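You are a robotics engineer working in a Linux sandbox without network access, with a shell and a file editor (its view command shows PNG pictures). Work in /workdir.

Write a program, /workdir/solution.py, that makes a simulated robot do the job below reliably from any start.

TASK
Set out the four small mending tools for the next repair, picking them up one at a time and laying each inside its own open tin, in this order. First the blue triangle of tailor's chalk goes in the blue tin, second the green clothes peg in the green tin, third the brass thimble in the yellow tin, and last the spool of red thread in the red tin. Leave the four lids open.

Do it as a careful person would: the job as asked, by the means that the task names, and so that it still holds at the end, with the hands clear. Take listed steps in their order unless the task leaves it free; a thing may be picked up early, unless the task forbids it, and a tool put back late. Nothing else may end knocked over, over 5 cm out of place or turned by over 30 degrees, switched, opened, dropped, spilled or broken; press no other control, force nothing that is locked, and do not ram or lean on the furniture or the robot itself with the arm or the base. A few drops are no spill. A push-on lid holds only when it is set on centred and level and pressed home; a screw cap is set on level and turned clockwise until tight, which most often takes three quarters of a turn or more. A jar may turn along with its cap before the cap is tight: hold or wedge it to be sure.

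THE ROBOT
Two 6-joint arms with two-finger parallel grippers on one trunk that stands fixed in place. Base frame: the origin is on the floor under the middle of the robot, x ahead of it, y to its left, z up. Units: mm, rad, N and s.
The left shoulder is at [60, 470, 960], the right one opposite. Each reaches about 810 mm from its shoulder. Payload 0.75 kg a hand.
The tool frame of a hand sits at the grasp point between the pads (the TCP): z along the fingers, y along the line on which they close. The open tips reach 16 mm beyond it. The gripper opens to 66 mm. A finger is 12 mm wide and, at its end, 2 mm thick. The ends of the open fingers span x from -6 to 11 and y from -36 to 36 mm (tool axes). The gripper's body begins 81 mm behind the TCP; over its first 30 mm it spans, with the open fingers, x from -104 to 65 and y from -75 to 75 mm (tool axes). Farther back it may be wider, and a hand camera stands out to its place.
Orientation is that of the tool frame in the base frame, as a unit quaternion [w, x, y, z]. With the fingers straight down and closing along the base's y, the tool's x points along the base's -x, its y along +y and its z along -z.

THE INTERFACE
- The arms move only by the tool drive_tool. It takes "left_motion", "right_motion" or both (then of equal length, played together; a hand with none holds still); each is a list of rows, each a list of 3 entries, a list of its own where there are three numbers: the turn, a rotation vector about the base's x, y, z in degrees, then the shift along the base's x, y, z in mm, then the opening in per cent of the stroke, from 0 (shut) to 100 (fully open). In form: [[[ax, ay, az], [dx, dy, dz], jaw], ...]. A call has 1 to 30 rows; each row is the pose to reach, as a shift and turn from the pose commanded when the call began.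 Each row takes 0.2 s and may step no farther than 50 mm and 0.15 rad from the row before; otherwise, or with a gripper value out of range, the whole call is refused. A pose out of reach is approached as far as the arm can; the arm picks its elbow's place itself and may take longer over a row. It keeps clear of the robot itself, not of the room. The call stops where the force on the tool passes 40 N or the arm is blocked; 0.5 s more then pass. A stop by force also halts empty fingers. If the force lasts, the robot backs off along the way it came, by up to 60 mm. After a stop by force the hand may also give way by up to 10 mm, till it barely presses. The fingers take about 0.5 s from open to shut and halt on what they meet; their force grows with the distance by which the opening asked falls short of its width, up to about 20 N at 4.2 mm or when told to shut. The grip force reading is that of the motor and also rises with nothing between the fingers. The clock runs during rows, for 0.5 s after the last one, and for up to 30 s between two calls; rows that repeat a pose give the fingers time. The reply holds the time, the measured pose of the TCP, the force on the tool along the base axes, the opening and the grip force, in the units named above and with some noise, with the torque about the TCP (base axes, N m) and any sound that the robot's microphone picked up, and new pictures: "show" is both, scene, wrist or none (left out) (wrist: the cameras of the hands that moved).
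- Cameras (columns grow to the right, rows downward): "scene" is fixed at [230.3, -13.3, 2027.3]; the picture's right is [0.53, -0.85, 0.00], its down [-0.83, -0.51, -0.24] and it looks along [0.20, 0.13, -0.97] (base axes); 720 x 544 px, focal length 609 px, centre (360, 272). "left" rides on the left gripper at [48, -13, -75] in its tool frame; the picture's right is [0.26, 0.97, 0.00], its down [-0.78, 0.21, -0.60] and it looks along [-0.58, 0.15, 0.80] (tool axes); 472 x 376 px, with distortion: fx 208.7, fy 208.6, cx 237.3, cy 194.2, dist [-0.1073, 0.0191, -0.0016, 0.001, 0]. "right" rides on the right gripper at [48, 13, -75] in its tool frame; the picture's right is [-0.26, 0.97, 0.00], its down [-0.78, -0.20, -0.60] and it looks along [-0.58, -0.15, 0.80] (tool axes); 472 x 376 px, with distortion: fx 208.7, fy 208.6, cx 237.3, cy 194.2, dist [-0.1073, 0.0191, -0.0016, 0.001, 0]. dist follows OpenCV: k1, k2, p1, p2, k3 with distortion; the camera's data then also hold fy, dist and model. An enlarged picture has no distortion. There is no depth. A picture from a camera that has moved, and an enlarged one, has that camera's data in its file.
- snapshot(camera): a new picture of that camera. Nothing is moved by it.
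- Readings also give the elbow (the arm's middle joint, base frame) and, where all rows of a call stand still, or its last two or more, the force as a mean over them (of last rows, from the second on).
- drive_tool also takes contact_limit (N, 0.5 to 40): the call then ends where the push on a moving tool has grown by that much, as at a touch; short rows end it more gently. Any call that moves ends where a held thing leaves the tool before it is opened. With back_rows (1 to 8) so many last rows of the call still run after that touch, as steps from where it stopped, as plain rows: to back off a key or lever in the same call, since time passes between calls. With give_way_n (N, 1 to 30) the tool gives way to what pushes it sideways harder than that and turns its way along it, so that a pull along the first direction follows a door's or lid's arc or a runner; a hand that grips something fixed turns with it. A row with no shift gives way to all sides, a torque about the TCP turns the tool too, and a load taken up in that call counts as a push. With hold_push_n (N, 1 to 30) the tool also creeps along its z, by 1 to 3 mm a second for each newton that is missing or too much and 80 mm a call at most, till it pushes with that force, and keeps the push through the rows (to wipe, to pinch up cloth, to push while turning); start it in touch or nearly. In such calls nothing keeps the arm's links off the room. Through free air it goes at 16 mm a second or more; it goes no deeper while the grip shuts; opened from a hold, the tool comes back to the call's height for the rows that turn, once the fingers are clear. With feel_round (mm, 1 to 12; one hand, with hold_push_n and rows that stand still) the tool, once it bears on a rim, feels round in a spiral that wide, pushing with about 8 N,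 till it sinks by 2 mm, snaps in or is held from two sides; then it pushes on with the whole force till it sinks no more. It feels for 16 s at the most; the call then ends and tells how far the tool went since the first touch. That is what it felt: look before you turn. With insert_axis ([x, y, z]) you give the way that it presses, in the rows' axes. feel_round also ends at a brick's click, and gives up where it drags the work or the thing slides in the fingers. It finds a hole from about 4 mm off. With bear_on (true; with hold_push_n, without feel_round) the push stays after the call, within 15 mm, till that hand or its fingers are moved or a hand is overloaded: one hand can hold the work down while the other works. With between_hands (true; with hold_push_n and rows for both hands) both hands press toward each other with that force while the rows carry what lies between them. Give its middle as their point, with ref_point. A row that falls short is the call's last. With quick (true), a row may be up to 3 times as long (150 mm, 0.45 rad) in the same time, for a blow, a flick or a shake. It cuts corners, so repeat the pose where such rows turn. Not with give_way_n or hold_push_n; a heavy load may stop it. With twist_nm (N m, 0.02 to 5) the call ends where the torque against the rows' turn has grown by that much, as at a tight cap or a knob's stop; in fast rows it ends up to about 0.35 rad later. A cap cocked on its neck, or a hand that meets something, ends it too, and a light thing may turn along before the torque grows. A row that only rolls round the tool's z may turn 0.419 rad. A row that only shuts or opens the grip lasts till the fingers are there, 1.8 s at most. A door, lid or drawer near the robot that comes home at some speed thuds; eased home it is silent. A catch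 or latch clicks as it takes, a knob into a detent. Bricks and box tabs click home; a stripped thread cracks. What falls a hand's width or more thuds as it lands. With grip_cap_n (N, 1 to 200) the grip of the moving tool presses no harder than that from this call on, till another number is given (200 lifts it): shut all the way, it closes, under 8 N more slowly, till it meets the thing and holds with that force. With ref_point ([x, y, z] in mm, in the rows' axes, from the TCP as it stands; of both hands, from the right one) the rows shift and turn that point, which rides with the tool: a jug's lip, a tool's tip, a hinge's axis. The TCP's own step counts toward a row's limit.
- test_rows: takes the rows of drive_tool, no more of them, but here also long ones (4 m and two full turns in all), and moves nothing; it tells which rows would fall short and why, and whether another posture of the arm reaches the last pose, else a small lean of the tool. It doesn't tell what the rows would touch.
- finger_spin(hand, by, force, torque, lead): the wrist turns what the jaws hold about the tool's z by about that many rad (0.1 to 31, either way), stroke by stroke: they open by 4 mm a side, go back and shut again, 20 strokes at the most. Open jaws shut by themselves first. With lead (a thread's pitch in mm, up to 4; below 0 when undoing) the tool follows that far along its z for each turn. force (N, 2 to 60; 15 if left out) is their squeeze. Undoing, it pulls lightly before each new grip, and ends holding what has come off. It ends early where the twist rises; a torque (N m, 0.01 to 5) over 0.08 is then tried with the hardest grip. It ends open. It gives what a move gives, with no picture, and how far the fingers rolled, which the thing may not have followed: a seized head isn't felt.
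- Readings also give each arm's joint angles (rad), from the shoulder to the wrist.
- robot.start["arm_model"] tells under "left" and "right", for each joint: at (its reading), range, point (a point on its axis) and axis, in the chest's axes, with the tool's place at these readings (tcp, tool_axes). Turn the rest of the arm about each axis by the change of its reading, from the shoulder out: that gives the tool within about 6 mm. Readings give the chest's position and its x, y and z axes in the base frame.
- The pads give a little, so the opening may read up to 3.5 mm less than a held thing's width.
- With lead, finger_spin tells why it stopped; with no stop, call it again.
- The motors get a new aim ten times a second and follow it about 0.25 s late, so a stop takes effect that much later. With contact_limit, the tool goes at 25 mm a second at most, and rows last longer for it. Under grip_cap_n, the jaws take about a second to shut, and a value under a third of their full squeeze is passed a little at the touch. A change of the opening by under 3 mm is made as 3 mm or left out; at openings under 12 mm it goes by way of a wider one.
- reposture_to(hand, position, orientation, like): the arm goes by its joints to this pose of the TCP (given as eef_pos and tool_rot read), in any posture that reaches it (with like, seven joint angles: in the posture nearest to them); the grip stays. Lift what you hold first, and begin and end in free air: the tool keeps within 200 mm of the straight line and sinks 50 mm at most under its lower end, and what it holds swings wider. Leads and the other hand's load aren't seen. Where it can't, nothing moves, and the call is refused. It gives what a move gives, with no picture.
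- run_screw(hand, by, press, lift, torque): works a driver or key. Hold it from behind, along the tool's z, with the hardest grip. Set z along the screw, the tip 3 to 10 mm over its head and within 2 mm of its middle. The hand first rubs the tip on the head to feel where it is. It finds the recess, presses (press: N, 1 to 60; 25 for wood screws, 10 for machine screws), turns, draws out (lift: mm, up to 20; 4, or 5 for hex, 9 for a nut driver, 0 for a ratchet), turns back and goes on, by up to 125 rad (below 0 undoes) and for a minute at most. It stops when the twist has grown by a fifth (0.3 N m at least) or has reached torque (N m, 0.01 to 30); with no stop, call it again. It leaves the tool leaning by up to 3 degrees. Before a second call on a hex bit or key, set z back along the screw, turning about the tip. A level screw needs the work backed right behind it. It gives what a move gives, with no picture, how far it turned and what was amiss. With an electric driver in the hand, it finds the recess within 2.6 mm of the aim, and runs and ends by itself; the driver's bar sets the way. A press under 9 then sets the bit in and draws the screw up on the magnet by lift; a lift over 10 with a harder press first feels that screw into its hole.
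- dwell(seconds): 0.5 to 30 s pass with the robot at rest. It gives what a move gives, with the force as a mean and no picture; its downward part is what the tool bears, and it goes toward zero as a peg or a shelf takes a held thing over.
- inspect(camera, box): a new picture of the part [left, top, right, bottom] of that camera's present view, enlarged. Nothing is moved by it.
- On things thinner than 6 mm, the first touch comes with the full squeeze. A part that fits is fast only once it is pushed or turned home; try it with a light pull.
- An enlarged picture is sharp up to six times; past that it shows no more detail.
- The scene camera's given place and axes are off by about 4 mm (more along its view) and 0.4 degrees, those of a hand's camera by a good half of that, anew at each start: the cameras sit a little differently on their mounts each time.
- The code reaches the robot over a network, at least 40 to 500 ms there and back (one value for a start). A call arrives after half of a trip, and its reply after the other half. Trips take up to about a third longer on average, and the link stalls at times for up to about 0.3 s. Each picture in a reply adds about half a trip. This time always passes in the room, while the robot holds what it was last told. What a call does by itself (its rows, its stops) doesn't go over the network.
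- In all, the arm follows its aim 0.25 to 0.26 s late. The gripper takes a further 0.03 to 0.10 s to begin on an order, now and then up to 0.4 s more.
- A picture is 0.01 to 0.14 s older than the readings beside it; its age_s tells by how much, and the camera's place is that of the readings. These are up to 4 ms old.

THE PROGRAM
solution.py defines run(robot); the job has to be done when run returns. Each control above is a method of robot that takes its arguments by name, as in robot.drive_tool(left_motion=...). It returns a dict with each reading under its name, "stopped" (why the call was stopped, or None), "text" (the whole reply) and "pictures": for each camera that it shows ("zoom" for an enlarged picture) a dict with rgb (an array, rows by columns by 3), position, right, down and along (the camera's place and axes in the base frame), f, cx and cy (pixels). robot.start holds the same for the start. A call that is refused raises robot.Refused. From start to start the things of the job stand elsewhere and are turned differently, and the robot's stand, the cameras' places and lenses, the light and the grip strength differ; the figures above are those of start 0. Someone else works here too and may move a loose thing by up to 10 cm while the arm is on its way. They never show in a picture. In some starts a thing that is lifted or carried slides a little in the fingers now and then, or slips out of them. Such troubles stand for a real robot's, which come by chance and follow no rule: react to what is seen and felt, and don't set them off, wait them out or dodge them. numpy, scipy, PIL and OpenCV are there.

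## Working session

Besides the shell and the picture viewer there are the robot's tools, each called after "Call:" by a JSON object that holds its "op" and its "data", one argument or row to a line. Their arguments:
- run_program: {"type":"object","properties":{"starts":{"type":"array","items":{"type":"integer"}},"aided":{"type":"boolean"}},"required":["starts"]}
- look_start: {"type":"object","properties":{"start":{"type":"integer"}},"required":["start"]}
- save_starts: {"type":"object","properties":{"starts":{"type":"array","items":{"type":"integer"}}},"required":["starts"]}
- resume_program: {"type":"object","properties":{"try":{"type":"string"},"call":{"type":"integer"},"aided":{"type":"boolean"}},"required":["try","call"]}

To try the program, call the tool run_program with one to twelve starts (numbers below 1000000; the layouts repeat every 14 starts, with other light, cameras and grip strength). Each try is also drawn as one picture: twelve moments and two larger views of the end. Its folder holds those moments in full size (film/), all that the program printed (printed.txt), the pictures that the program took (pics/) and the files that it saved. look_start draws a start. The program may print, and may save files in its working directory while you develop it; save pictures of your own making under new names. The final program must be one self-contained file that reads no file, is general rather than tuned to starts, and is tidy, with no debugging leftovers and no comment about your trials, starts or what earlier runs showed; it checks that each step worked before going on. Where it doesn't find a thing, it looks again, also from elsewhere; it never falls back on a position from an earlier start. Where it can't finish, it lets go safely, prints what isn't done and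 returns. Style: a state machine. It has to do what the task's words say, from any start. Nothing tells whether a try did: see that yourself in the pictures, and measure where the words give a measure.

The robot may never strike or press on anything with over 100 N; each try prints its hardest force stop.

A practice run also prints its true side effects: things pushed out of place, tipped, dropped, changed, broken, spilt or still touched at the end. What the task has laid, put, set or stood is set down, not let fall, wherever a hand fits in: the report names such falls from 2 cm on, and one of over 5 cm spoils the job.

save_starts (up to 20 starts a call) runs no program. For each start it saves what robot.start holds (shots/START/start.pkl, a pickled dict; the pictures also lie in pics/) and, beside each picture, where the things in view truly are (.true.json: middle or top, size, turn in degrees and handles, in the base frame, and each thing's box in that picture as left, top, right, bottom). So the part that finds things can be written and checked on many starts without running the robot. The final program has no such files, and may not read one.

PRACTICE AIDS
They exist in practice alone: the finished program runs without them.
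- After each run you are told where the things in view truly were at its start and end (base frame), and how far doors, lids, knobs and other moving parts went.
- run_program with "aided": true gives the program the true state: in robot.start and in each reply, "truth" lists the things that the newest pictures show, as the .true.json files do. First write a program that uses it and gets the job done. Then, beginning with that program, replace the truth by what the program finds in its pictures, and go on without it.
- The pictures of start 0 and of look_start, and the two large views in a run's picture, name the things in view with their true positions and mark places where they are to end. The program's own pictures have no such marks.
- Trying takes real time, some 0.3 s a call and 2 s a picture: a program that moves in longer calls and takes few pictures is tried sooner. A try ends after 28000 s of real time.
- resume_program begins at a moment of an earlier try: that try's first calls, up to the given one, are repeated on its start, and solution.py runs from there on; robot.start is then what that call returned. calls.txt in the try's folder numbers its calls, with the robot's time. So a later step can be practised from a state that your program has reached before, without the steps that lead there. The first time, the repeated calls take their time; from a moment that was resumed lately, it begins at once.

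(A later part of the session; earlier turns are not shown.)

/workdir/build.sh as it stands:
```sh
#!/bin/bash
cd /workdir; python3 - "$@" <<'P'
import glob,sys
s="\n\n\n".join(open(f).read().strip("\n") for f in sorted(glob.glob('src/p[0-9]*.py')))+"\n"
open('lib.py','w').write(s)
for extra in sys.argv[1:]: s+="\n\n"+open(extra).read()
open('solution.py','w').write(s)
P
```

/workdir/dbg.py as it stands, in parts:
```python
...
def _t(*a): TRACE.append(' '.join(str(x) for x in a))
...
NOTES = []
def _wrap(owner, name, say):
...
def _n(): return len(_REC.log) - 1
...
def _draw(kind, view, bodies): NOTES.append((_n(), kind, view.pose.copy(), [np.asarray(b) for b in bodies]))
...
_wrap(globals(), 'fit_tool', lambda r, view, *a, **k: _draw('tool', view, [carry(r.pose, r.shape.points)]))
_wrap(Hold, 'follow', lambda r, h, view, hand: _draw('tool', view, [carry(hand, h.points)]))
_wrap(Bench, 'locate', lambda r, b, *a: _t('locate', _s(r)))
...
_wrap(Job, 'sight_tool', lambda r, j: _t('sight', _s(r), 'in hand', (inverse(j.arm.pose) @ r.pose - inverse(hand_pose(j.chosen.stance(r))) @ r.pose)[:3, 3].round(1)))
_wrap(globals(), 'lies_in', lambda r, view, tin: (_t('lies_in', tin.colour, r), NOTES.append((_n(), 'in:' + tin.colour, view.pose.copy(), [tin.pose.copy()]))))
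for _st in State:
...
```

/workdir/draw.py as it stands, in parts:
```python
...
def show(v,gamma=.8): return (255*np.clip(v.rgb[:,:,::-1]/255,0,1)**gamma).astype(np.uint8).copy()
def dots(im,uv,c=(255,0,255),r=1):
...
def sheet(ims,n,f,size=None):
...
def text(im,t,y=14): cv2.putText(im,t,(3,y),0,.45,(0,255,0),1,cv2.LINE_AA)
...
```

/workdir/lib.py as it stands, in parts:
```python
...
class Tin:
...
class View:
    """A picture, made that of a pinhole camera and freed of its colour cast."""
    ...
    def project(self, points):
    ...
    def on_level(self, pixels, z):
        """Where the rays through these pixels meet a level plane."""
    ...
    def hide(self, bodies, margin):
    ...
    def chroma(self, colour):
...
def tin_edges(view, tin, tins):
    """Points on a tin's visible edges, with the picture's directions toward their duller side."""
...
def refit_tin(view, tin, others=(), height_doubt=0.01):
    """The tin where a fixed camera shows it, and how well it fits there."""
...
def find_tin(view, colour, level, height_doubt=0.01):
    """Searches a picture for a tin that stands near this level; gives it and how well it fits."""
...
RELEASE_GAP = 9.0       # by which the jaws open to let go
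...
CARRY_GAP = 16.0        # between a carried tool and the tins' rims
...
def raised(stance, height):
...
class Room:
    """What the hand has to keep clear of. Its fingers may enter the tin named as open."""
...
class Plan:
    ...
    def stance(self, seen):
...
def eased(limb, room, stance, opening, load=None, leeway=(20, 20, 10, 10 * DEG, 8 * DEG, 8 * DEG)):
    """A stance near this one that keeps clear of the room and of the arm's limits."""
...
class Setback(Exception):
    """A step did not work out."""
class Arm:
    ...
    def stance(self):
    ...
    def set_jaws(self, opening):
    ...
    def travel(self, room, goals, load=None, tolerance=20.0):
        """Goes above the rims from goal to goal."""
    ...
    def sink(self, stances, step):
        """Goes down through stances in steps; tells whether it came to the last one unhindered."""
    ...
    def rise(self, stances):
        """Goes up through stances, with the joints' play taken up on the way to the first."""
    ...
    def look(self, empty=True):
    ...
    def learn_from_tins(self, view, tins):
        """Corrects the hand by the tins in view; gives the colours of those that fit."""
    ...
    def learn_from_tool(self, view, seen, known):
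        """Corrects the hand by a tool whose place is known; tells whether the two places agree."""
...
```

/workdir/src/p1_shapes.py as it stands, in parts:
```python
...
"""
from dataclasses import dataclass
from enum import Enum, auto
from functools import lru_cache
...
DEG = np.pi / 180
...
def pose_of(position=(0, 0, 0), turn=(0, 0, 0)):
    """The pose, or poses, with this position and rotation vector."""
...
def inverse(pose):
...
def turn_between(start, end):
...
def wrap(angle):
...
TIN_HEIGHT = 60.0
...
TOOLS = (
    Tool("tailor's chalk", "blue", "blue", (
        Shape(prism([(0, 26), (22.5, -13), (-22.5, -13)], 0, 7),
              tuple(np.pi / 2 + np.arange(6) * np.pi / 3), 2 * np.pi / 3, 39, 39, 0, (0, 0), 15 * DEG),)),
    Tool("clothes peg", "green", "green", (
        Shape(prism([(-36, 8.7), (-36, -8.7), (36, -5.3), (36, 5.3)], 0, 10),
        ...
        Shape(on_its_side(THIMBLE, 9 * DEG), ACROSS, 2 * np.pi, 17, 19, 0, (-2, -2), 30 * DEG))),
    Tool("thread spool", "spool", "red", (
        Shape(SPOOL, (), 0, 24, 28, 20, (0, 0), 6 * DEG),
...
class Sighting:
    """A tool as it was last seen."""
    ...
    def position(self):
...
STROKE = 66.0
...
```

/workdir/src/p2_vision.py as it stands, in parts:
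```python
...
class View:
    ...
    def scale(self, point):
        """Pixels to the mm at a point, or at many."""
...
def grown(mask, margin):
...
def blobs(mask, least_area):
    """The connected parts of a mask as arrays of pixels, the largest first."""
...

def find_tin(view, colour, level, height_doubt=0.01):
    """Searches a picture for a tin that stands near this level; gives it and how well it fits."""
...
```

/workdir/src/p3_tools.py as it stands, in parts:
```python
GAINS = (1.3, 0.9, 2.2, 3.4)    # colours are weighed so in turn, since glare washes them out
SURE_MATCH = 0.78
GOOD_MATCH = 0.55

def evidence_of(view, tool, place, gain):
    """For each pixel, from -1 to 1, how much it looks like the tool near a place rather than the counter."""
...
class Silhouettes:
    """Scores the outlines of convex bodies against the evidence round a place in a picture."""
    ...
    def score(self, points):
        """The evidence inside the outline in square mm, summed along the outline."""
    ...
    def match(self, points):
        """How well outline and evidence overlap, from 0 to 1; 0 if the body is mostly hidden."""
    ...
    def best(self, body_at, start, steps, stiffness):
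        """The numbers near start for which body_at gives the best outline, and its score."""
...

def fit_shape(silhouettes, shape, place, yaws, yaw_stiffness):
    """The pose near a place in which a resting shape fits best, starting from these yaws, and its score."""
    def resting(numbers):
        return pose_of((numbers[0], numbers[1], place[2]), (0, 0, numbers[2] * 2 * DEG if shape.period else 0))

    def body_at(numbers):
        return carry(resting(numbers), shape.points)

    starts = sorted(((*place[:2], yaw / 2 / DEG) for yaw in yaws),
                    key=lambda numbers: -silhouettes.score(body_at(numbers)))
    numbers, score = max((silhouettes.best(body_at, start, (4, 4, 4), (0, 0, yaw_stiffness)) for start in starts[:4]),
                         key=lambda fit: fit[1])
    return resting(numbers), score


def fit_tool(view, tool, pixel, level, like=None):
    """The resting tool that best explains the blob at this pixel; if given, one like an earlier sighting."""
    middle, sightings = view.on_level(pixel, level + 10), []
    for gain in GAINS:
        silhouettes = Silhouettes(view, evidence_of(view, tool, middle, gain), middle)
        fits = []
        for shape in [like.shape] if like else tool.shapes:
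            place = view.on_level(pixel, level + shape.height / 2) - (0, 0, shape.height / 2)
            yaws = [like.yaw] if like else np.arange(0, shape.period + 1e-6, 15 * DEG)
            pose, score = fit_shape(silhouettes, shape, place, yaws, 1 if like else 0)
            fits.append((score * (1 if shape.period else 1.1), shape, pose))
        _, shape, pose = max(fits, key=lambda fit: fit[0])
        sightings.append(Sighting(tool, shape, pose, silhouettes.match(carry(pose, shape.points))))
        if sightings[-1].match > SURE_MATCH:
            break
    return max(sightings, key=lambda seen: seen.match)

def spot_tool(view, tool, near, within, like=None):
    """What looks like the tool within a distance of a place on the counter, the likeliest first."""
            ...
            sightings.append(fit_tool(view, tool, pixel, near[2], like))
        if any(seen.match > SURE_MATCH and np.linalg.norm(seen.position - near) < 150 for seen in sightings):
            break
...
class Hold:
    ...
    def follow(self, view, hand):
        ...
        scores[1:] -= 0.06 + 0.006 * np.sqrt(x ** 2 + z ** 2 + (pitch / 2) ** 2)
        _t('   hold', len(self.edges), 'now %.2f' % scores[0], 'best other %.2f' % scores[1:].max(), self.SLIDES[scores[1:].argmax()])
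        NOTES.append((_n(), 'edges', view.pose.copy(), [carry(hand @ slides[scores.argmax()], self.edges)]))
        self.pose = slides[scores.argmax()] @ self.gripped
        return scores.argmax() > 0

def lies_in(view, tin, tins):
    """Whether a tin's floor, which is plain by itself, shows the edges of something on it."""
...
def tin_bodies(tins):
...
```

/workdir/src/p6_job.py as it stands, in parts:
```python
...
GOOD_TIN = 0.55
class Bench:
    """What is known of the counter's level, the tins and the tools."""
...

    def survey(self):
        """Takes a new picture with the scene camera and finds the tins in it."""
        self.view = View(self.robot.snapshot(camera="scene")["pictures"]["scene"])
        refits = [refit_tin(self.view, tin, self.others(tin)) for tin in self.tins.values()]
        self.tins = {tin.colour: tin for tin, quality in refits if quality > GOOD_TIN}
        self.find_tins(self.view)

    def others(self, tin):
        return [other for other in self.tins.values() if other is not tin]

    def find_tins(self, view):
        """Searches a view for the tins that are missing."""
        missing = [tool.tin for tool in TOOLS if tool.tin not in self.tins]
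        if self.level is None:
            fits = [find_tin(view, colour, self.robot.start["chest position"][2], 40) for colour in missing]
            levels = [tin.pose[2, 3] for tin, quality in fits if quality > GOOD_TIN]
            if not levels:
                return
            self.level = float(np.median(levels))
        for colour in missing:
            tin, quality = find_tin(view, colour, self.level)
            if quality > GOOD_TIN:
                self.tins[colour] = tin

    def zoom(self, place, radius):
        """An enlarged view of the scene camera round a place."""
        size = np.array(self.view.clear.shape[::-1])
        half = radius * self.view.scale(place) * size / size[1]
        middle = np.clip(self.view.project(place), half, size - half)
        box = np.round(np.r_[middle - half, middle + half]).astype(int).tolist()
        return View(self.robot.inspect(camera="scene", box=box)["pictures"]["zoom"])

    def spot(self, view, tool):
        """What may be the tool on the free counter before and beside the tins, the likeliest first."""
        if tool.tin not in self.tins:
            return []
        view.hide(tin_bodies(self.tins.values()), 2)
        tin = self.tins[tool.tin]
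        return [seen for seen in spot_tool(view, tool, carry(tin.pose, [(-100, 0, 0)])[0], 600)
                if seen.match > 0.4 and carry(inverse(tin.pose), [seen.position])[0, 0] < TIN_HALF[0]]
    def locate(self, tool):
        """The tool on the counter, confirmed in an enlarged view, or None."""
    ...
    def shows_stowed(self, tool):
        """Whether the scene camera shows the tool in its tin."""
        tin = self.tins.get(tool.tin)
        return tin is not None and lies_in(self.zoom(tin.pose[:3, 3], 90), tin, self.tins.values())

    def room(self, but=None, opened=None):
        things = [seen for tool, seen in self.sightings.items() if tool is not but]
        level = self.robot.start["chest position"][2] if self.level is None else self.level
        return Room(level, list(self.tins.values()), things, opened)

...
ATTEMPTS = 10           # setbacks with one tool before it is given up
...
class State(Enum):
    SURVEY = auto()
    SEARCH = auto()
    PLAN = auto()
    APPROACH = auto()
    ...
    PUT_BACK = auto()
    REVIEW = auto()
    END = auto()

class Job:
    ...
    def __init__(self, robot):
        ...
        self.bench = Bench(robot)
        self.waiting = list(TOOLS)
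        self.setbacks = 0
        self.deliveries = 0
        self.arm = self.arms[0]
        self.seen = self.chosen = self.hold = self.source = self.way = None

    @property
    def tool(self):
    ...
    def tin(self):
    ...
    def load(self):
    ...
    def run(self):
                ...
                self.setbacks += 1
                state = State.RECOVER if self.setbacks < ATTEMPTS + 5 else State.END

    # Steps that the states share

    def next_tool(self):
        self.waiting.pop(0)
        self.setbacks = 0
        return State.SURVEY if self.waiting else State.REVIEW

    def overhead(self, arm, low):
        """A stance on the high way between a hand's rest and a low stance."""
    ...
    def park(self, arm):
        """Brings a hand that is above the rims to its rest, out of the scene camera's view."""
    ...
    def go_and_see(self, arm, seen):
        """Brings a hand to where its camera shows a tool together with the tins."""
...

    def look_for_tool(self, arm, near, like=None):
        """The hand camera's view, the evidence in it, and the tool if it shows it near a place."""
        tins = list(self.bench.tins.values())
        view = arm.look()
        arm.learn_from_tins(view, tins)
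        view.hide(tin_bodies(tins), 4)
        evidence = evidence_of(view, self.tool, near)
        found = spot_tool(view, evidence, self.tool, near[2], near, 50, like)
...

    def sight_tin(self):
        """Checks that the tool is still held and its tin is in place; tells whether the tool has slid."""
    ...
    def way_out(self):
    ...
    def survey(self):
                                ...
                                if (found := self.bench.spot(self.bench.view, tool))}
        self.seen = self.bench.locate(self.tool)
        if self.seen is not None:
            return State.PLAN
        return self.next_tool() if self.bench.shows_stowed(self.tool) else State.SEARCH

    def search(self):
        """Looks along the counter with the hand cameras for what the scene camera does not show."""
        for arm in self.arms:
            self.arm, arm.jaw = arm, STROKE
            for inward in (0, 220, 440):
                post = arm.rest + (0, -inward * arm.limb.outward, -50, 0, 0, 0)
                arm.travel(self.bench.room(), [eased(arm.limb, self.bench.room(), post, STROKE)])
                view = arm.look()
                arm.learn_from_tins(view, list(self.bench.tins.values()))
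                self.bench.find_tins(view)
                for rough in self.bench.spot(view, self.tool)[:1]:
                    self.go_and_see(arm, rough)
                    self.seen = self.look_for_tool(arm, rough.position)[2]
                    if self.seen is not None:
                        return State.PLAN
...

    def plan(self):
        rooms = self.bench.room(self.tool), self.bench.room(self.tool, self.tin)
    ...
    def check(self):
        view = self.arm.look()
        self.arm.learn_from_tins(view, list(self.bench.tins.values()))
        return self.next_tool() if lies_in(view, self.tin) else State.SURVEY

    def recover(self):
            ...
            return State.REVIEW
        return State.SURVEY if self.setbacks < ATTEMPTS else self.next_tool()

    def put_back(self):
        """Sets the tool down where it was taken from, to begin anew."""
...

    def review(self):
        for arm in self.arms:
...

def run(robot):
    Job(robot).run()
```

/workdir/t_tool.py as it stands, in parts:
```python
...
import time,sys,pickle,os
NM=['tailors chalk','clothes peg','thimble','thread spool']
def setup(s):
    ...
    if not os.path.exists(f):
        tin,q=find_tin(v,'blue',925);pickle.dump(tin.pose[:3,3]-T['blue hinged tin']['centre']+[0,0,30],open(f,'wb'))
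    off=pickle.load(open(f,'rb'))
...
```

```bash
cd /workdir && python3 - <<'E'
s=open('/workdir/src/p3_tools.py').read()
def rep(a,b):
    global s
    assert s.count(a)==1,(s.count(a),a)
    s=s.replace(a,b)
a=s.index('def fit_shape(');b=s.index('def spot_tool(')
s=s[:a]+'''def fit_shape(silhouettes, shape, place, yaws, yaw_stiffness):
    """The pose near a place in which a resting shape fits best, starting from these yaws."""
    def resting(numbers):
        return pose_of((numbers[0], numbers[1], place[2]), (0, 0, numbers[2] * 2 * DEG if shape.period else 0))

    def body_at(numbers):
        return carry(resting(numbers), shape.points)

    starts = sorted(((*place[:2], yaw / 2 / DEG) for yaw in yaws),
                    key=lambda numbers: -silhouettes.score(body_at(numbers)))
    fits = [silhouettes.best(body_at, start, (4, 4, 4), (0, 0, yaw_stiffness)) for start in starts[:4]]
    return resting(max(fits, key=lambda fit: fit[1])[0])


def fit_tool(view, tool, pixel, level, like=None):
    """The resting tool that best explains the blob at this pixel; if given, one like an earlier sighting."""
    middle, sightings = view.on_level(pixel, level + 10), []
    for gain in GAINS:
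        silhouettes = Silhouettes(view, evidence_of(view, tool, middle, gain), middle)
        for shape in [like.shape] if like else tool.shapes:
            place = view.on_level(pixel, level + shape.height / 2) - (0, 0, shape.height / 2)
            yaws = [like.yaw] if like else np.arange(0, shape.period + 1e-6, 15 * DEG)
            pose = fit_shape(silhouettes, shape, place, yaws, 1 if like else 0)
            sightings.append(Sighting(tool, shape, pose, silhouettes.match(carry(pose, shape.points))))
        if max(seen.match for seen in sightings) > 0.86:
            break
    return max(sightings, key=lambda seen: seen.match + 0.03 * (seen.shape is tool.shapes[0]))


'''+s[b:]
rep("SURE_MATCH = 0.78\n","")
rep("seen.match > SURE_MATCH and","seen.match > 0.75 and")
rep('''        _t('   hold', len(self.edges), 'now %.2f' % scores[0], 'best other %.2f' % scores[1:].max(), self.SLIDES[scores[1:].argmax()])
        NOTES.append((_n(), 'edges', view.pose.copy(), [carry(hand @ slides[scores.argmax()], self.edges)]))
''','')
rep('''        self.pose = slides[scores.argmax()] @ self.gripped
''','''        self.pose = slides[scores.argmax()] @ self.gripped
''')
open('/workdir/src/p3_tools.py','w').write(s)

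s=open('/workdir/src/p6_job.py').read()
rep('''    SURVEY = auto()
''','''    SURVEY = auto()
    PEER = auto()
''')
rep('''    REVIEW = auto()
''','''    GIVE_UP = auto()
    REVIEW = auto()
''')
rep('''        self.waiting = list(TOOLS)
        self.setbacks = 0
        self.deliveries = 0
        self.arm = self.arms[0]
        self.seen = self.chosen = self.hold = self.source = self.way = None
''','''        self.waiting = list(TOOLS)
        self.stowed = []
        self.setbacks = 0
        self.deliveries = 0
        self.arm = self.arms[0]
        self.seen = self.revised = self.chosen = self.hold = self.source = self.way = None
''')
rep('''                state = State.RECOVER if self.setbacks < ATTEMPTS + 5 else State.END
''','''                state = State.RECOVER if self.setbacks < ATTEMPTS + 5 else State.GIVE_UP
        for tool in TOOLS:
            if tool not in self.stowed:
                print(f"Not done: the {tool.name} was not seen in the {tool.tin} tin.")
''')
rep('''    def next_tool(self):
        self.waiting.pop(0)
        self.setbacks = 0
        return State.SURVEY if self.waiting else State.REVIEW
''','''    def next_tool(self, stowed):
        tool = self.waiting.pop(0)
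        if stowed:
            self.stowed.append(tool)
        self.setbacks = 0
        self.revised = self.source = None
        return State.SURVEY if self.waiting else State.REVIEW
''')
a=s.index('    def look_for_tool(');b=s.index('    def sight_tin(')
s=s[:a]+'''    def look_round(self, arm):
        """A view from an empty hand, which is corrected by the tins in it."""
        view = arm.look()
        arm.learn_from_tins(view, list(self.bench.tins.values()))
        return view

    def pick_out(self, view, near, like=None):
        """The tool, if a hand's view shows it near a place."""
        view.hide(tin_bodies(self.bench.tins.values()), 4)
        found = spot_tool(view, self.tool, near, 50, like)
        return found[0] if found and found[0].match > GOOD_MATCH else None

    def sight_tool(self):
        """Checks that the tool lies as it did, and gives it as seen from the corrected hand."""
        known, view = self.seen, self.look_round(self.arm)
        seen = self.pick_out(view, known.position, known)
        if len(self.tool.shapes) > 1 and (seen is None or seen.match < 0.8):
            other = self.pick_out(view, known.position)
            if other and other.shape is not known.shape and (seen is None or other.match > seen.match + 0.1):
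                self.revised = other
                raise Setback("the tool rests otherwise than it seemed")
        if seen is None or abs(wrap(seen.yaw - known.yaw)) > 12 * DEG:
            raise Setback("the tool does not lie as it did")
        pixel = view.project(seen.position + (0, 0, known.shape.height / 2))
        if not self.arm.learn_from_tool(view, seen, known):
            raise Setback("the tool has been moved")
        return fit_tool(view, self.tool, pixel, known.position[2], known)

    def sight_stowed(self):
        return lies_in(self.look_round(self.arm), self.tin, self.bench.tins.values())

'''+s[b:]
rep('''        self.seen = self.bench.locate(self.tool)
        if self.seen is not None:
            return State.PLAN
        return self.next_tool() if self.bench.shows_stowed(self.tool) else State.SEARCH
''','''        self.seen, self.revised = self.revised or self.bench.locate(self.tool), None
        if self.tool.tin not in self.bench.tins:
            return State.SEARCH
        if self.seen is not None:
            return State.PLAN
        return State.SEARCH if self.source is None else State.PEER

    def peer(self):
        """Looks into its tin for a tool that has left the hand and is not seen on the counter."""
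        if self.bench.shows_stowed(self.tool):
            return self.next_tool(stowed=True)
        arm, room = self.arm, self.bench.room()
        above = np.r_[self.chosen.set_down[:2], room.level + TIN_HEIGHT + 2 * CARRY_GAP, self.chosen.set_down[3:]]
        above, arm.jaw = eased(arm.limb, room, above, STROKE), STROKE
        arm.travel(room, [self.overhead(arm, above), above])
        if self.sight_stowed():
            return self.next_tool(stowed=True)
        self.park(arm)
        return State.SEARCH
''')
rep('''                view = arm.look()
                arm.learn_from_tins(view, list(self.bench.tins.values()))
                self.bench.find_tins(view)
''','''                view = self.look_round(arm)
                self.bench.find_tins(view)
''')
rep('''                    self.seen = self.look_for_tool(arm, rough.position)[2]
''','''                    self.seen = self.pick_out(self.look_round(arm), rough.position)
''')
rep('''        view = self.arm.look()
        self.arm.learn_from_tins(view, list(self.bench.tins.values()))
        return self.next_tool() if lies_in(view, self.tin) else State.SURVEY
''','''        return self.next_tool(stowed=True) if self.sight_stowed() else State.SURVEY
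''')
rep('''else self.next_tool()

    def put_back''','''else self.next_tool(stowed=False)

    def put_back''')
a=s.index('    def review(');b=s.index('def run(robot)')
s=s[:a]+'''    def give_up(self):
        """Sets what is held on whatever lies below it, and draws the hand off."""
        arm = self.arm
        with suppress(Setback):
            if self.hold is not None:
                arm.sink([raised(arm.stance, self.bench.level - arm.stance[2])], 6)
        with suppress(Setback):
            arm.set_jaws(min(arm.opening + RELEASE_GAP + 6, STROKE))
            self.hold = None
            arm.rise(self.way_out())
        return State.END

    def review(self):
        """Clears the hands away and checks that the tins still stand open."""
        for arm in self.arms:
            self.park(arm)
        self.bench.survey()
        for tool in TOOLS:
            if tool.tin not in self.bench.tins:
                print(f"Not sure: the {tool.tin} tin is not seen standing open.")
        return State.END


'''+s[b:]
open('/workdir/src/p6_job.py','w').write(s)
s=open('/workdir/src/p1_shapes.py').read()
rep('from dataclasses import dataclass\n','from contextlib import suppress\nfrom dataclasses import dataclass\n')
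open('/workdir/src/p1_shapes.py','w').write(s)
s=open('/workdir/dbg.py').read()
rep("lambda r, view, tin: (_t('lies_in'","lambda r, view, tin, tins: (_t('lies_in'")
rep("_wrap(Hold, 'follow', lambda r, h, view, hand: _draw('tool', view, [carry(hand, h.points)]))","_wrap(Hold, 'follow', lambda r, h, view, hand: (_draw('tool', view, [carry(hand, h.points)]), _draw('edges', view, [carry(hand @ h.pose @ inverse(h.gripped), h.edges)]), r and (_t('SLID', (h.pose - h.gripped)[:3, 3].round(1), np.degrees(turn_between(h.gripped, h.pose)).round()), print('slid', (h.pose - h.gripped)[:3, 3].round(1), np.degrees(turn_between(h.gripped, h.pose)).round()))))")
open('/workdir/dbg.py','w').write(s)
E
./build.sh dbg.py drop.py
cat > t_loc.py <<'E'
# Bench.survey + spot on the saved starts
from util import load,truth
from draw import *
import sys,time
NM=['tailors chalk','clothes peg','thimble','thread spool']
class R:
    def __init__(s,st): s.start=st
    def snapshot(s,camera): return s.start
for s in map(int,sys.argv[1:]):
    st=load(s);T=truth(s);b=Bench(R(st));t0=time.process_time();b.survey();t1=time.process_time();o=[]
    offs=[t.pose[:3,3]-T[c+' hinged tin']['centre']+[0,0,30] for c,t in b.tins.items() if c+' hinged tin' in T]
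    off=np.median(offs,axis=0)
    for k,tool in enumerate(TOOLS):
        if tool.tin not in b.tins: o.append('NO TIN');continue
        S=b.spot(b.view,tool)
        if NM[k] not in T: o.append('hidden %s'%[round(a.match,2) for a in S]);continue
        if not S: o.append('NONE');continue
        a=S[0];e=np.linalg.norm((a.position-off-T[NM[k]]['centre'])[:2])
        o.append('%s%.0f s%d %.0f(%.0f)'%('BAD ' if e>12 else '',e,tool.shapes.index(a.shape),100*a.match,100*S[1].match if len(S)>1 else 0))
    print(s,'lv%.0f sp%.0f'%(b.level,np.abs(np.array(offs)-off).max()),' | '.join(o),'%.0f+%.0fs'%(t1-t0,time.process_time()-t1),flush=True)
E
(python3 t_loc.py $(seq 0 29) > v/a.txt & python3 t_loc.py $(seq 30 59) > v/b.txt; wait); cat v/a.txt v/b.txt
```

```text
0 lv930 sp0 7 s0 90(0) | 3 s0 88(70) | 2 s0 89(53) | 2 s0 95(0) 3+3s
1 lv929 sp1 7 s0 91(0) | 5 s0 92(0) | 1 s0 87(75) | 1 s0 94(0) 3+3s
2 lv935 sp2 7 s0 89(0) | 7 s0 87(0) | 2 s1 86(75) | 2 s0 93(0) 3+2s
3 lv922 sp1 7 s0 89(0) | NO TIN | 1 s0 86(67) | 1 s0 94(57) 3+2s
4 lv931 sp1 6 s0 87(0) | 3 s0 90(73) | 1 s0 89(62) | 1 s0 96(41) 3+2s
5 lv925 sp1 8 s0 91(0) | 2 s0 86(0) | 1 s0 82(0) | 3 s0 57(69) 3+3s
6 lv925 sp1 4 s0 89(0) | 5 s0 91(83) | 1 s0 83(0) | 0 s0 85(71) 3+3s
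7 lv925 sp1 9 s0 88(0) | 3 s0 87(0) | 1 s0 86(57) | BAD 256 s1 72(73) 4+4s
8 lv931 sp1 6 s0 90(0) | 3 s0 88(0) | 2 s1 87(76) | 1 s0 94(0) 3+1s
9 lv930 sp1 1 s0 71(66) | NO TIN | 2 s0 85(81) | NO TIN 3+2s
10 lv934 sp1 7 s0 89(0) | 3 s0 87(78) | 2 s0 85(53) | 2 s0 87(75) 3+3s
11 lv929 sp1 5 s0 77(0) | 6 s0 86(0) | 1 s0 87(0) | 2 s0 96(0) 3+3s
12 lv929 sp1 7 s0 89(0) | 5 s0 90(0) | 1 s0 88(75) | 1 s0 96(0) 3+1s
13 lv933 sp2 6 s0 88(0) | 2 s0 89(0) | 2 s0 83(80) | 1 s0 95(49) 3+2s
14 lv927 sp2 7 s0 90(0) | 4 s0 89(0) | 2 s0 76(0) | 1 s0 89(0) 3+2s
15 lv920 sp3 6 s0 87(0) | 6 s0 87(58) | 3 s0 86(0) | 2 s0 92(0) 3+2s
16 lv931 sp1 6 s0 91(0) | 6 s0 91(0) | 1 s0 90(72) | 1 s0 90(48) 3+2s
17 lv920 sp0 7 s0 89(0) | 6 s0 86(0) | 1 s1 86(66) | 0 s0 94(0) 3+2s
18 lv932 sp1 6 s0 87(0) | NO TIN | 2 s0 90(72) | 1 s0 95(0) 3+2s
19 lv934 sp2 9 s0 90(0) | 2 s0 88(0) | 3 s1 86(55) | 1 s0 86(0) 3+2s
20 lv928 sp0 6 s0 89(0) | 5 s0 89(0) | 2 s0 86(78) | 1 s0 94(0) 3+2s
21 lv921 sp1 6 s0 91(0) | BAD 126 s0 83(73) | 2 s1 84(0) | 2 s0 95(42) 4+4s
22 lv931 sp1 6 s0 91(0) | BAD 21 s0 67(0) | 2 s0 86(0) | 2 s0 91(0) 3+3s
23 lv945 sp0 10 s0 91(0) | NO TIN | NO TIN | NO TIN 3+1s
24 lv927 sp0 7 s0 93(0) | 3 s0 88(0) | 3 s0 89(64) | 1 s0 93(66) 3+2s
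25 lv925 sp3 1 s0 88(0) | 5 s0 75(71) | 1 s0 88(65) | 1 s0 90(0) 3+3s
26 lv928 sp2 8 s0 93(0) | 6 s0 92(0) | 2 s0 85(47) | 3 s0 94(48) 3+2s
27 lv937 sp1 9 s0 78(0) | 3 s0 89(0) | 1 s0 84(48) | 2 s0 95(43) 3+3s
28 lv933 sp2 5 s0 89(0) | 3 s0 88(0) | 2 s0 82(0) | 2 s0 90(0) 3+2s
29 lv928 sp2 7 s0 88(0) | 6 s0 89(0) | 1 s0 88(0) | 1 s0 91(0) 3+2s
30 lv928 sp2 6 s0 91(0) | 8 s0 87(0) | 2 s0 89(74) | 2 s0 94(0) 3+2s
31 lv927 sp1 6 s0 90(0) | 0 s0 71(65) | 1 s0 85(77) | 2 s0 93(44) 3+3s
32 lv929 sp1 6 s0 89(0) | 5 s0 89(67) | 1 s0 84(0) | 1 s0 90(48) 3+2s
33 lv928 sp2 9 s0 94(0) | 4 s0 95(0) | 1 s0 88(72) | 1 s0 95(73) 3+2s
34 lv925 sp2 4 s0 88(0) | 5 s0 90(0) | 1 s0 82(63) | 1 s0 92(71) 3+2s
35 lv924 sp1 6 s0 96(0) | 5 s0 90(0) | 2 s0 82(59) | 0 s0 93(75) 3+1s
36 lv926 sp1 5 s0 87(0) | 5 s0 87(0) | 1 s0 89(80) | 1 s0 94(40) 3+2s
37 lv930 sp0 NO TIN | NO TIN | 1 s0 86(57) | NO TIN 3+1s
38 lv932 sp4 9 s0 90(0) | 3 s0 87(77) | 3 s0 91(0) | 4 s0 89(0) 3+2s
39 lv934 sp2 11 s0 90(0) | 7 s0 86(0) | 2 s1 88(50) | 1 s0 91(76) 3+2s
40 lv929 sp1 5 s0 93(0) | 5 s0 94(0) | 1 s0 90(76) | 1 s0 94(0) 2+1s
41 lv925 sp1 5 s0 91(0) | 3 s0 88(0) | 0 s0 88(58) | 0 s0 95(62) 3+2s
42 lv925 sp2 8 s0 89(0) | 4 s0 89(0) | 0 s1 83(55) | 1 s0 93(69) 3+2s
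43 lv930 sp3 7 s0 87(0) | 7 s0 86(0) | 2 s0 89(73) | 3 s0 88(57) 3+2s
44 lv934 sp2 6 s0 92(0) | 6 s0 88(0) | 2 s0 89(0) | 1 s0 93(0) 3+2s
45 lv933 sp1 7 s0 93(0) | 5 s0 87(0) | 0 s0 86(76) | 1 s0 92(48) 3+2s
46 lv927 sp1 6 s0 94(0) | 5 s0 89(0) | 1 s1 87(74) | NO TIN 3+2s
47 lv933 sp0 6 s0 95(0) | 3 s0 94(0) | NO TIN | NO TIN 3+0s
48 lv933 sp2 8 s0 90(0) | 5 s0 89(0) | 2 s0 89(0) | 3 s0 92(56) 3+1s
49 lv928 sp2 5 s0 92(0) | 4 s0 91(0) | 1 s0 88(60) | 3 s0 95(0) 3+1s
50 lv931 sp1 5 s0 87(0) | 3 s0 84(0) | 2 s0 90(76) | 1 s0 92(75) 3+2s
51 lv931 sp1 6 s0 94(0) | 5 s0 86(0) | 1 s1 86(0) | 3 s0 89(0) 3+2s
52 lv925 sp1 7 s0 91(0) | 3 s0 88(0) | 2 s1 86(59) | 3 s0 87(76) 3+2s
53 lv934 sp2 9 s0 90(0) | 6 s0 90(0) | 2 s0 90(78) | 2 s0 92(0) 3+2s
54 lv934 sp2 6 s0 92(0) | 5 s0 92(0) | 2 s0 91(79) | 1 s0 91(0) 3+2s
55 lv920 sp0 NO TIN | NO TIN | 1 s1 82(69) | 1 s0 93(69) 3+2s
56 lv928 sp3 1 s0 85(0) | 3 s0 88(70) | 1 s0 81(0) | 2 s0 89(68) 3+3s
57 lv928 sp1 8 s0 90(0) | 5 s0 86(72) | 1 s1 85(67) | 2 s0 93(0) 3+2s
58 lv924 sp2 6 s0 94(0) | 6 s0 89(0) | 2 s0 89(0) | 2 s0 90(57) 3+1s
59 lv932 sp2 7 s0 88(0) | 5 s0 60(0) | 1 s0 91(76) | 1 s0 97(0) 3+2s
```

```bash
cd /workdir && python3 - <<'E'
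from util import load
from draw import *
ims=[]
for s in (55,46,47,18,23,37):
    v=View(load(s)['pictures']['scene']);im=show(v,1);text(im,str(s));ims.append(im)
sheet(ims,3,'v/ov.png',(540,408))
E
```

```text
(no output)
```

View /workdir/v/ov.png

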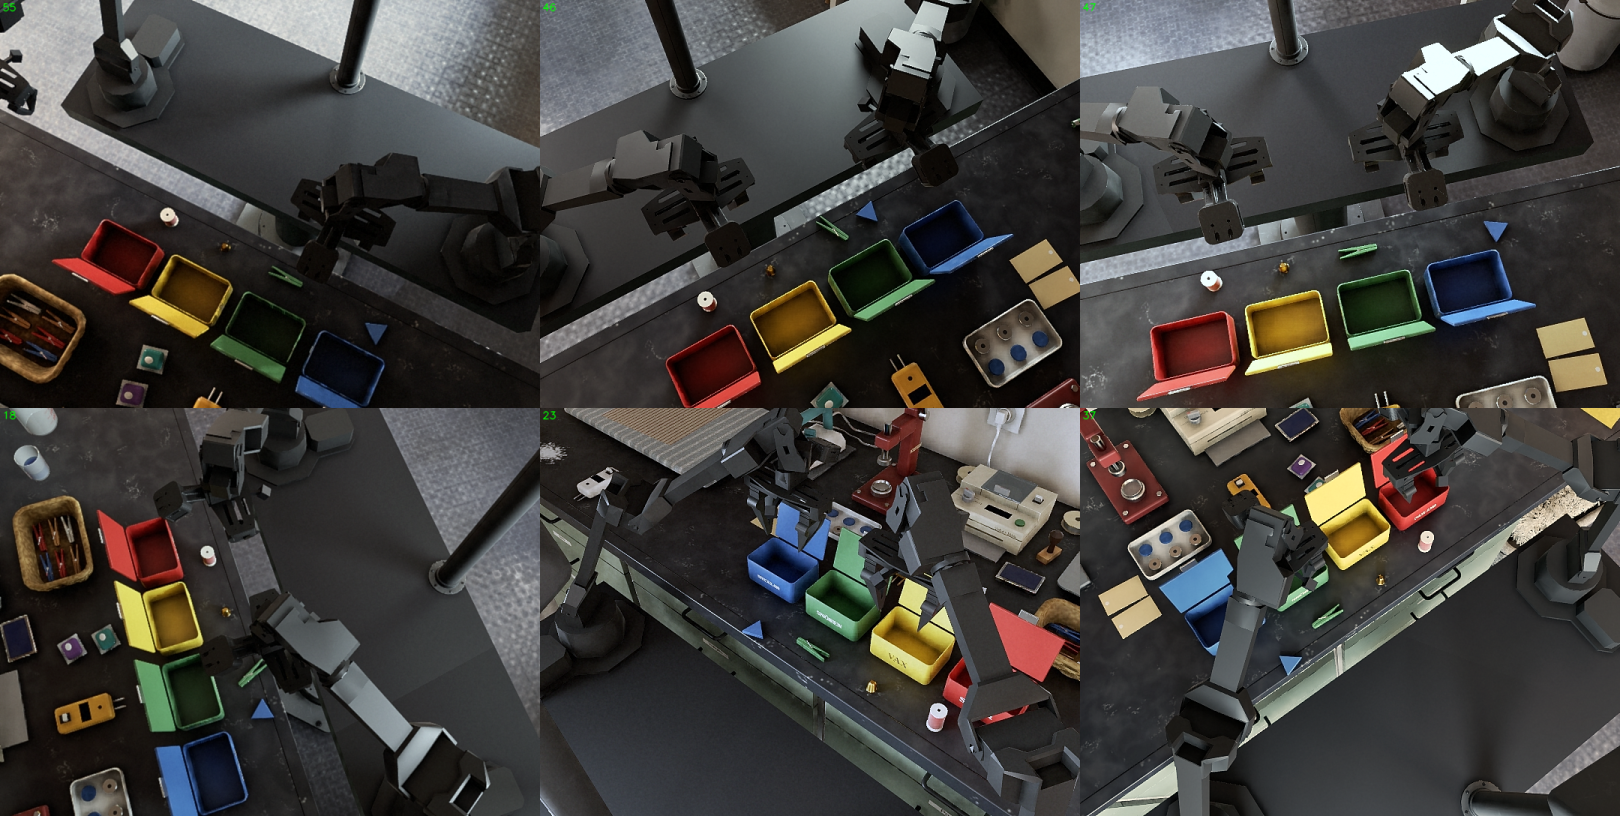

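```bash
cd /workdir && cat > t_tin2.py <<'E'
from util import load,truth
from draw import *
import sys
ims=[]
for a in sys.argv[1:]:
    s,c=a.split(':');s=int(s);T=truth(s);v=View(load(s)['pictures']['scene'])
    true=pose_of(T[c+' hinged tin']['centre'][:2]+[925])
    tin,q=find_tin(v,c,925);tin2,q2=refit_tin(v,Tin(c,true))
    f=lambda t:((t.pose[:3,3]-true[:3,3]).round(),round(np.degrees(np.arctan2(t.pose[1,0],t.pose[0,0]))))
    print(a,'find',f(tin),round(q,2),'from truth',f(tin2),round(q2,2))
    u=v.project(true[:3,3]+(10,0,50));z=2.4;M=np.array([[z,0,190-z*u[0]],[0,z,190-z*u[1]]])
    im=cv2.warpAffine(show(v,.6),M,(380,380),flags=cv2.INTER_CUBIC)
    ch=np.clip(v.chroma(c)*2,0,255).astype(np.uint8);ch=cv2.warpAffine(np.dstack([ch]*3),M,(380,380),flags=cv2.INTER_CUBIC)
    dots(im,(v.project(tin_edges(v,tin,[tin])[0])-u)*z+190,(255,0,255))
    dots(ch,(v.project(tin_edges(v,tin2,[tin2])[0])-u)*z+190,(0,0,255))
    text(im,a);ims.append(np.vstack([im,ch]))
sheet(ims,min(5,len(ims)),'v/ov.png')
E
python3 t_tin2.py 55:blue 55:green 46:red 47:red 47:yellow
```

```text
55:blue find (array([25.,  7., -0.]), 4) 0.42 from truth (array([-3.,  6., -0.]), 0) 0.83
55:green find (array([ 66., -16.,  -0.]), 54) 0.15 from truth (array([-3.,  6., -0.]), 0) 0.81
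46:red find (array([14., 10.,  0.]), -92) 0.37 from truth (array([-6., -9.,  0.]), 0) 0.93
47:red find (array([19., -0.,  0.]), 177) 0.32 from truth (array([ 2., -0.,  0.]), 0) 0.81
47:yellow find (array([19.,  1.,  0.]), 180) 0.45 from truth (array([2., 1., 0.]), 0) 0.76
```

View /workdir/v/ov.png

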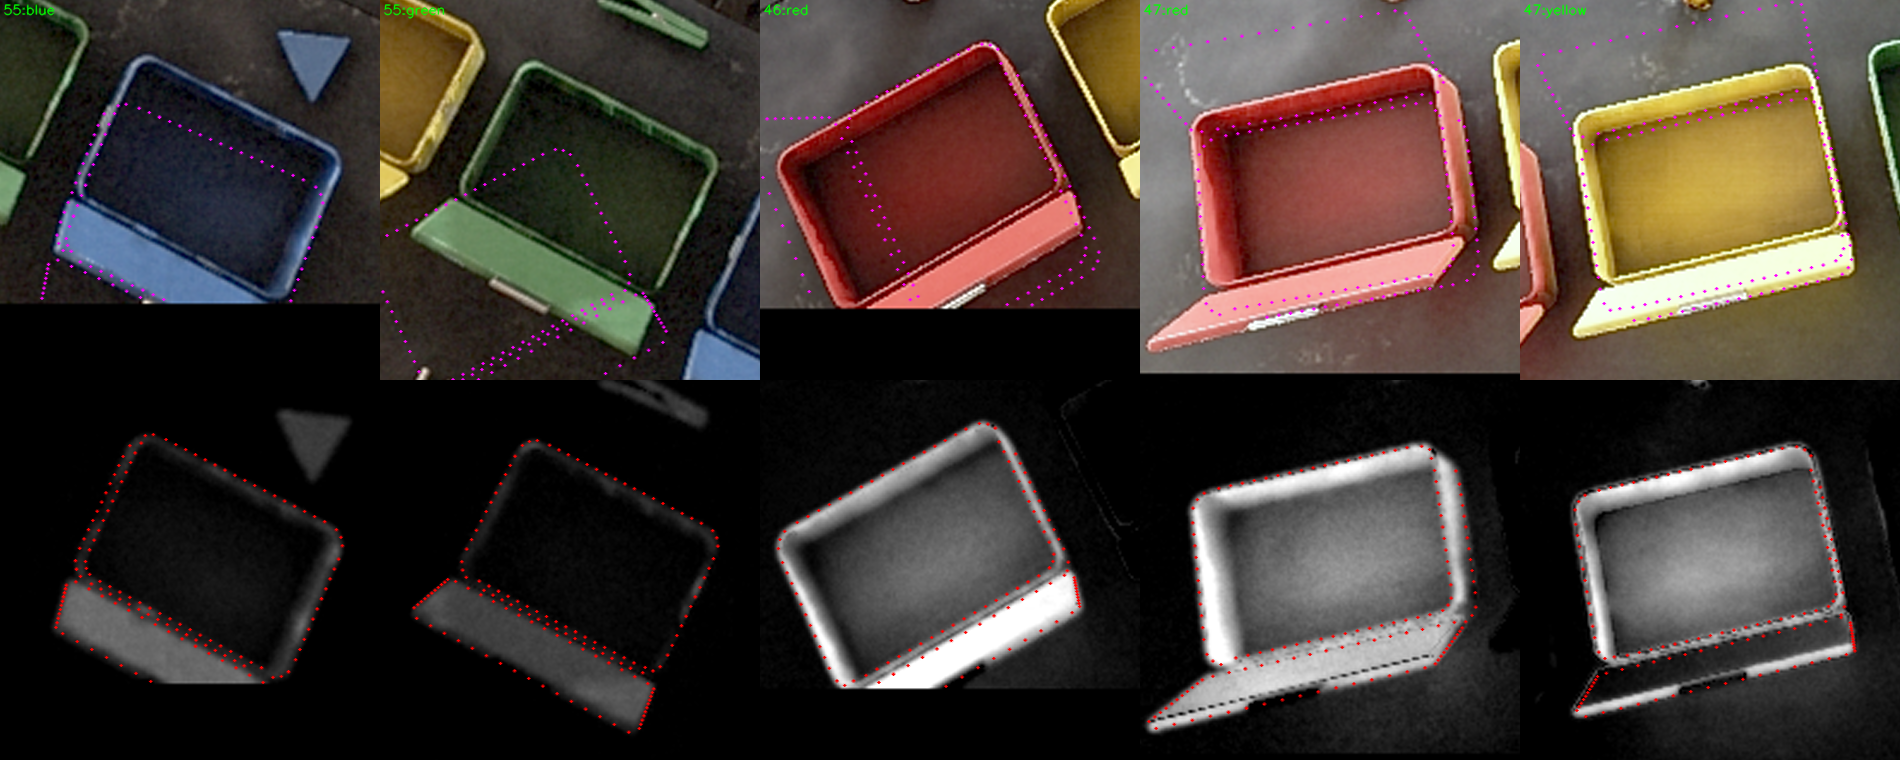

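```bash
cd /workdir && cp src/p2_vision.py v/p2_old.py && python3 - <<'E'
s=open('/workdir/src/p2_vision.py').read()
a=s.index('def find_tin(')
s=s[:a]+'''def guess_tins(view, colour, level):
    """Poses, round the patches of a tin's colour, at which its edges meet the picture's; the best first."""
    chroma = cv2.GaussianBlur(np.maximum(view.chroma(colour), 0), (0, 0), 1)
    mask = (chroma > 0.15 * view.rgb.max(axis=2) + 6).astype(np.uint8)
    down, right = np.gradient(chroma)
    falls = [np.tanh(-(right * np.cos(angle) + down * np.sin(angle)) / 3).astype(np.float32) * view.clear
             for angle in np.arange(8) * np.pi / 4]
    shifts = np.mgrid[-84:85:6, -84:85:6, 0:1].reshape(3, -1).T
    guesses = []
    for patch in list(blobs(cv2.morphologyEx(mask, cv2.MORPH_CLOSE, np.ones((5, 5), np.uint8)), 500))[:5]:
        middle = view.on_level(patch.mean(axis=0), level + TIN_HEIGHT) - (0, 0, TIN_HEIGHT)
        nearby = np.pad([grown(fall, 4 * view.scale(middle)) for fall in falls], ((0, 0), (1, 1), (1, 1)))
        for yaw in np.arange(-180, 180, 10) * DEG:
            tin = Tin(colour, pose_of(middle, (0, 0, yaw)))
            points, normals = (part[::2] for part in tin_edges(view, tin, [tin]))
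            direction = np.round(np.arctan2(normals[:, 1], normals[:, 0]) * 4 / np.pi).astype(int) % 8
            pixels = np.clip(view.project(points + shifts[:, None]) + 1.5, 0, np.array(nearby.shape[:0:-1]) - 1)
            scores = nearby[direction, pixels[..., 1].astype(int), pixels[..., 0].astype(int)].sum(axis=1)
            guesses.append((scores.max() / (len(points) + 10), pose_of(shifts[scores.argmax()]) @ tin.pose))
    return [pose for _, pose in sorted(guesses, key=lambda guess: -guess[0])]


def find_tin(view, colour, level, height_doubt=0.01):
    """Searches a picture for a tin that stands near this level; gives it and how well it fits."""
    fits = [refit_tin(view, Tin(colour, pose), (), height_doubt) for pose in guess_tins(view, colour, level)[:5]]
    return max(fits, key=lambda fit: fit[1], default=(None, 0.0))
'''
open('/workdir/src/p2_vision.py','w').write(s)
E
./build.sh dbg.py drop.py; cat > t_tin3.py <<'E'
from util import load,truth
from draw import *
import sys,time
for s in map(int,sys.argv[1:]):
    T=truth(s);v=View(load(s)['pictures']['scene']);o=[];t0=time.process_time();flag=False
    for c in('blue','green','yellow','red'):
        if c+' hinged tin' not in T: o.append('hidden');continue
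        true=pose_of(T[c+' hinged tin']['centre'][:2]+[925])
        tin,q=find_tin(v,c,960,40);tin2,q2=refit_tin(v,Tin(c,true),(),8)
        e=np.linalg.norm((tin.pose-tin2.pose)[:2,3]) if tin else 99;y=np.degrees(np.arctan2(tin.pose[1,0],tin.pose[0,0])) if tin else 0
        bad=e>8 or abs(y)>3;flag|=bad or q<.65
        o.append('%s%.0f/%.0f z%.0f'%('BAD e%.0f y%.0f '%(e,y) if bad else '',100*q,100*q2,tin.pose[2,3] if tin else 0))
    if flag: print(s,' | '.join(o),'%.0fs'%(time.process_time()-t0),flush=True)
E
(OMP_NUM_THREADS=1 python3 t_tin3.py $(seq 0 29) > v/a.txt & OMP_NUM_THREADS=1 python3 t_tin3.py $(seq 30 59) > v/b.txt; wait); cat v/a.txt v/b.txt
```

```text
1 97/97 z928 | 96/97 z924 | 96/97 z931 | BAD e9 y-1 83/81 z935 4s
9 68/69 z933 | 51/51 z930 | 72/72 z931 | BAD e618 y-90 29/42 z963 3s
11 BAD e13 y-1 74/83 z939 | 96/98 z928 | 95/94 z929 | 97/97 z928 3s
15 99/99 z917 | 95/95 z920 | 98/99 z923 | BAD e9 y0 88/92 z927 3s
23 BAD e16 y-0 79/84 z939 | BAD e15 y-1 63/69 z938 | BAD e8 y-0 59/63 z934 | BAD e10 y1 38/44 z936 3s
25 BAD e17 y-0 61/69 z941 | BAD e11 y-0 69/81 z932 | 85/84 z924 | 80/80 z922 3s
37 57/60 z938 | BAD e101 y169 24/35 z948 | 92/92 z929 | 69/71 z938 3s
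38 BAD e1476 y72 50/69 z963 | BAD e30 y0 51/76 z948 | 72/78 z933 | 75/77 z924 3s
```

```bash
cd /workdir && python3 - <<'E'
s=open('/workdir/src/p6_job.py').read()
def rep(a,b):
    global s
    assert s.count(a)==1,(s.count(a),a)
    s=s.replace(a,b)
a=s.index('    def survey(self):\n        """Takes');b=s.index('    def zoom(')
s=s[:a]+'''    def survey(self):
        """Takes a new picture with the scene camera and finds the tins in it, as far as it shows them."""
        self.view = View(self.robot.snapshot(camera="scene")["pictures"]["scene"])
        unseen = self.missing
        for colour, known in self.tins.items():
            tin, quality = refit_tin(self.view, known, [other for other in self.tins.values() if other is not known])
            if quality > GOOD_TIN:
                self.tins[colour] = tin
            else:
                unseen.append(colour)
        self.find_tins(self.view, unseen)

    @property
    def missing(self):
        return [tool.tin for tool in TOOLS if tool.tin not in self.tins]

    def find_level(self, view):
        """The counter's level, from the size of the tins in a view."""
        level = self.robot.start["chest position"][2]
        for doubt in (40, 10):
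            fits = [find_tin(view, tool.tin, level, doubt) for tool in TOOLS]
            levels = [tin.pose[2, 3] for tin, quality in fits if quality > GOOD_TIN]
            if not levels:
                return None
            level = float(np.median(levels))
        return level

    def find_tins(self, view, colours):
        self.level = self.level or self.find_level(view)
        for colour in colours if self.level else ():
            tin, quality = find_tin(view, colour, self.level)
            if quality > GOOD_TIN:
                self.tins[colour] = tin

'''+s[b:]
rep('''        tin = self.tins.get(tool.tin)
        return tin is not None and lies_in(''','''        tin = self.tins[tool.tin]
        return lies_in(''')
rep('''        level = self.robot.start["chest position"][2] if self.level is None else self.level
        return Room(level, list(self.tins.values()), things, opened)''','''        return Room(self.level or self.robot.start["chest position"][2], list(self.tins.values()), things, opened)''')
rep('''    PEER = auto()
''','''    SCOUT = auto()
    PEER = auto()
''')
rep('''        self.deliveries = 0
        self.arm = self.arms[0]
''','''        self.deliveries = 0
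        self.scouted = False
        self.arm = self.arms[0]
''')
rep('''    def pick_out(self''','''    def views_along_counter(self):
        """Takes the hands along the counter in turn and gives what their cameras show."""
        for arm in self.arms:
            self.arm, arm.jaw = arm, STROKE
            for inward in (0, 220, 440):
                post = arm.rest + (0, -inward * arm.limb.outward, -50, 0, 0, 0)
                arm.travel(self.bench.room(), [eased(arm.limb, self.bench.room(), post, STROKE)])
                yield self.look_round(arm)
            self.park(arm)

    def pick_out(self''')
rep('''        self.bench.survey()
        self.bench.sightings''','''        self.bench.survey()
        if self.bench.missing and not self.scouted:
            return State.SCOUT
        if self.tool.tin in self.bench.missing:
            return self.next_tool(stowed=False)
        self.bench.sightings''')
rep('''        if self.tool.tin not in self.bench.tins:
            return State.SEARCH
        if self.seen is not None:''','''        if self.seen is not None:''')
rep('''    def peer(self):''','''    def scout(self):
        """Looks with the hand cameras for the tins that the scene camera does not show."""
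        for view in self.views_along_counter():
            self.bench.find_tins(view, self.bench.missing)
            if not self.bench.missing:
                break
        self.scouted = True
        return State.SURVEY

    def peer(self):''')
a=s.index('    def search(self):');b=s.index('    def plan(self):')
s=s[:a]+'''    def search(self):
        """Looks with the hand cameras for a tool that the scene camera does not show."""
        for view in self.views_along_counter():
            for rough in self.bench.spot(view, self.tool)[:1]:
                self.go_and_see(self.arm, rough)
                self.seen = self.pick_out(self.look_round(self.arm), rough.position)
                if self.seen is not None:
                    return State.PLAN
        self.setbacks += ATTEMPTS // 2
        raise Setback(f"the {self.tool.name} was not found")

'''+s[b:]
a=s.index('    def review(');b=s.index('def run(robot)')
s=s[:a]+'''    def clear(self):
        for arm in self.arms:
            self.park(arm)
        return State.END


'''+s[b:]
s=s.replace('REVIEW','CLEAR')
open('/workdir/src/p6_job.py','w').write(s)
E
./build.sh dbg.py drop.py; OMP_NUM_THREADS=1 python3 t_loc.py 3 9 18 23 25 37 38 46 47 55
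```

```text
3 lv919 sp1 8 s0 88(0) | 8 s0 42(0) | 1 s0 85(68) | 0 s0 94(58) 8+3s
9 lv930 sp1 1 s0 71(66) | NO TIN | 2 s0 85(89) | NO TIN 7+2s
18 lv930 sp0 6 s0 87(0) | 5 s0 93(0) | 2 s0 90(72) | 1 s0 95(0) 8+2s
23 lv930 sp1 7 s0 87(0) | 2 s0 92(0) | 4 s0 89(0) | NO TIN 9+1s
25 lv922 sp3 2 s0 88(0) | 4 s0 75(0) | 2 s0 87(62) | 0 s0 91(0) 9+3s
37 lv930 sp1 9 s0 85(0) | NO TIN | 1 s0 87(50) | 1 s0 96(72) 10+2s
38 lv923 sp1 8 s0 90(0) | 4 s0 88(0) | 1 s0 90(0) | 1 s0 90(0) 8+2s
46 lv926 sp2 6 s0 92(0) | 5 s0 89(0) | 0 s1 88(74) | 1 s0 95(47) 8+3s
47 lv930 sp2 6 s0 94(0) | 5 s0 95(0) | 2 s0 91(77) | 2 s0 95(71) 8+2s
55 lv920 sp1 7 s0 94(0) | 3 s0 93(0) | 1 s1 84(70) | 2 s0 94(73) 7+2s
```

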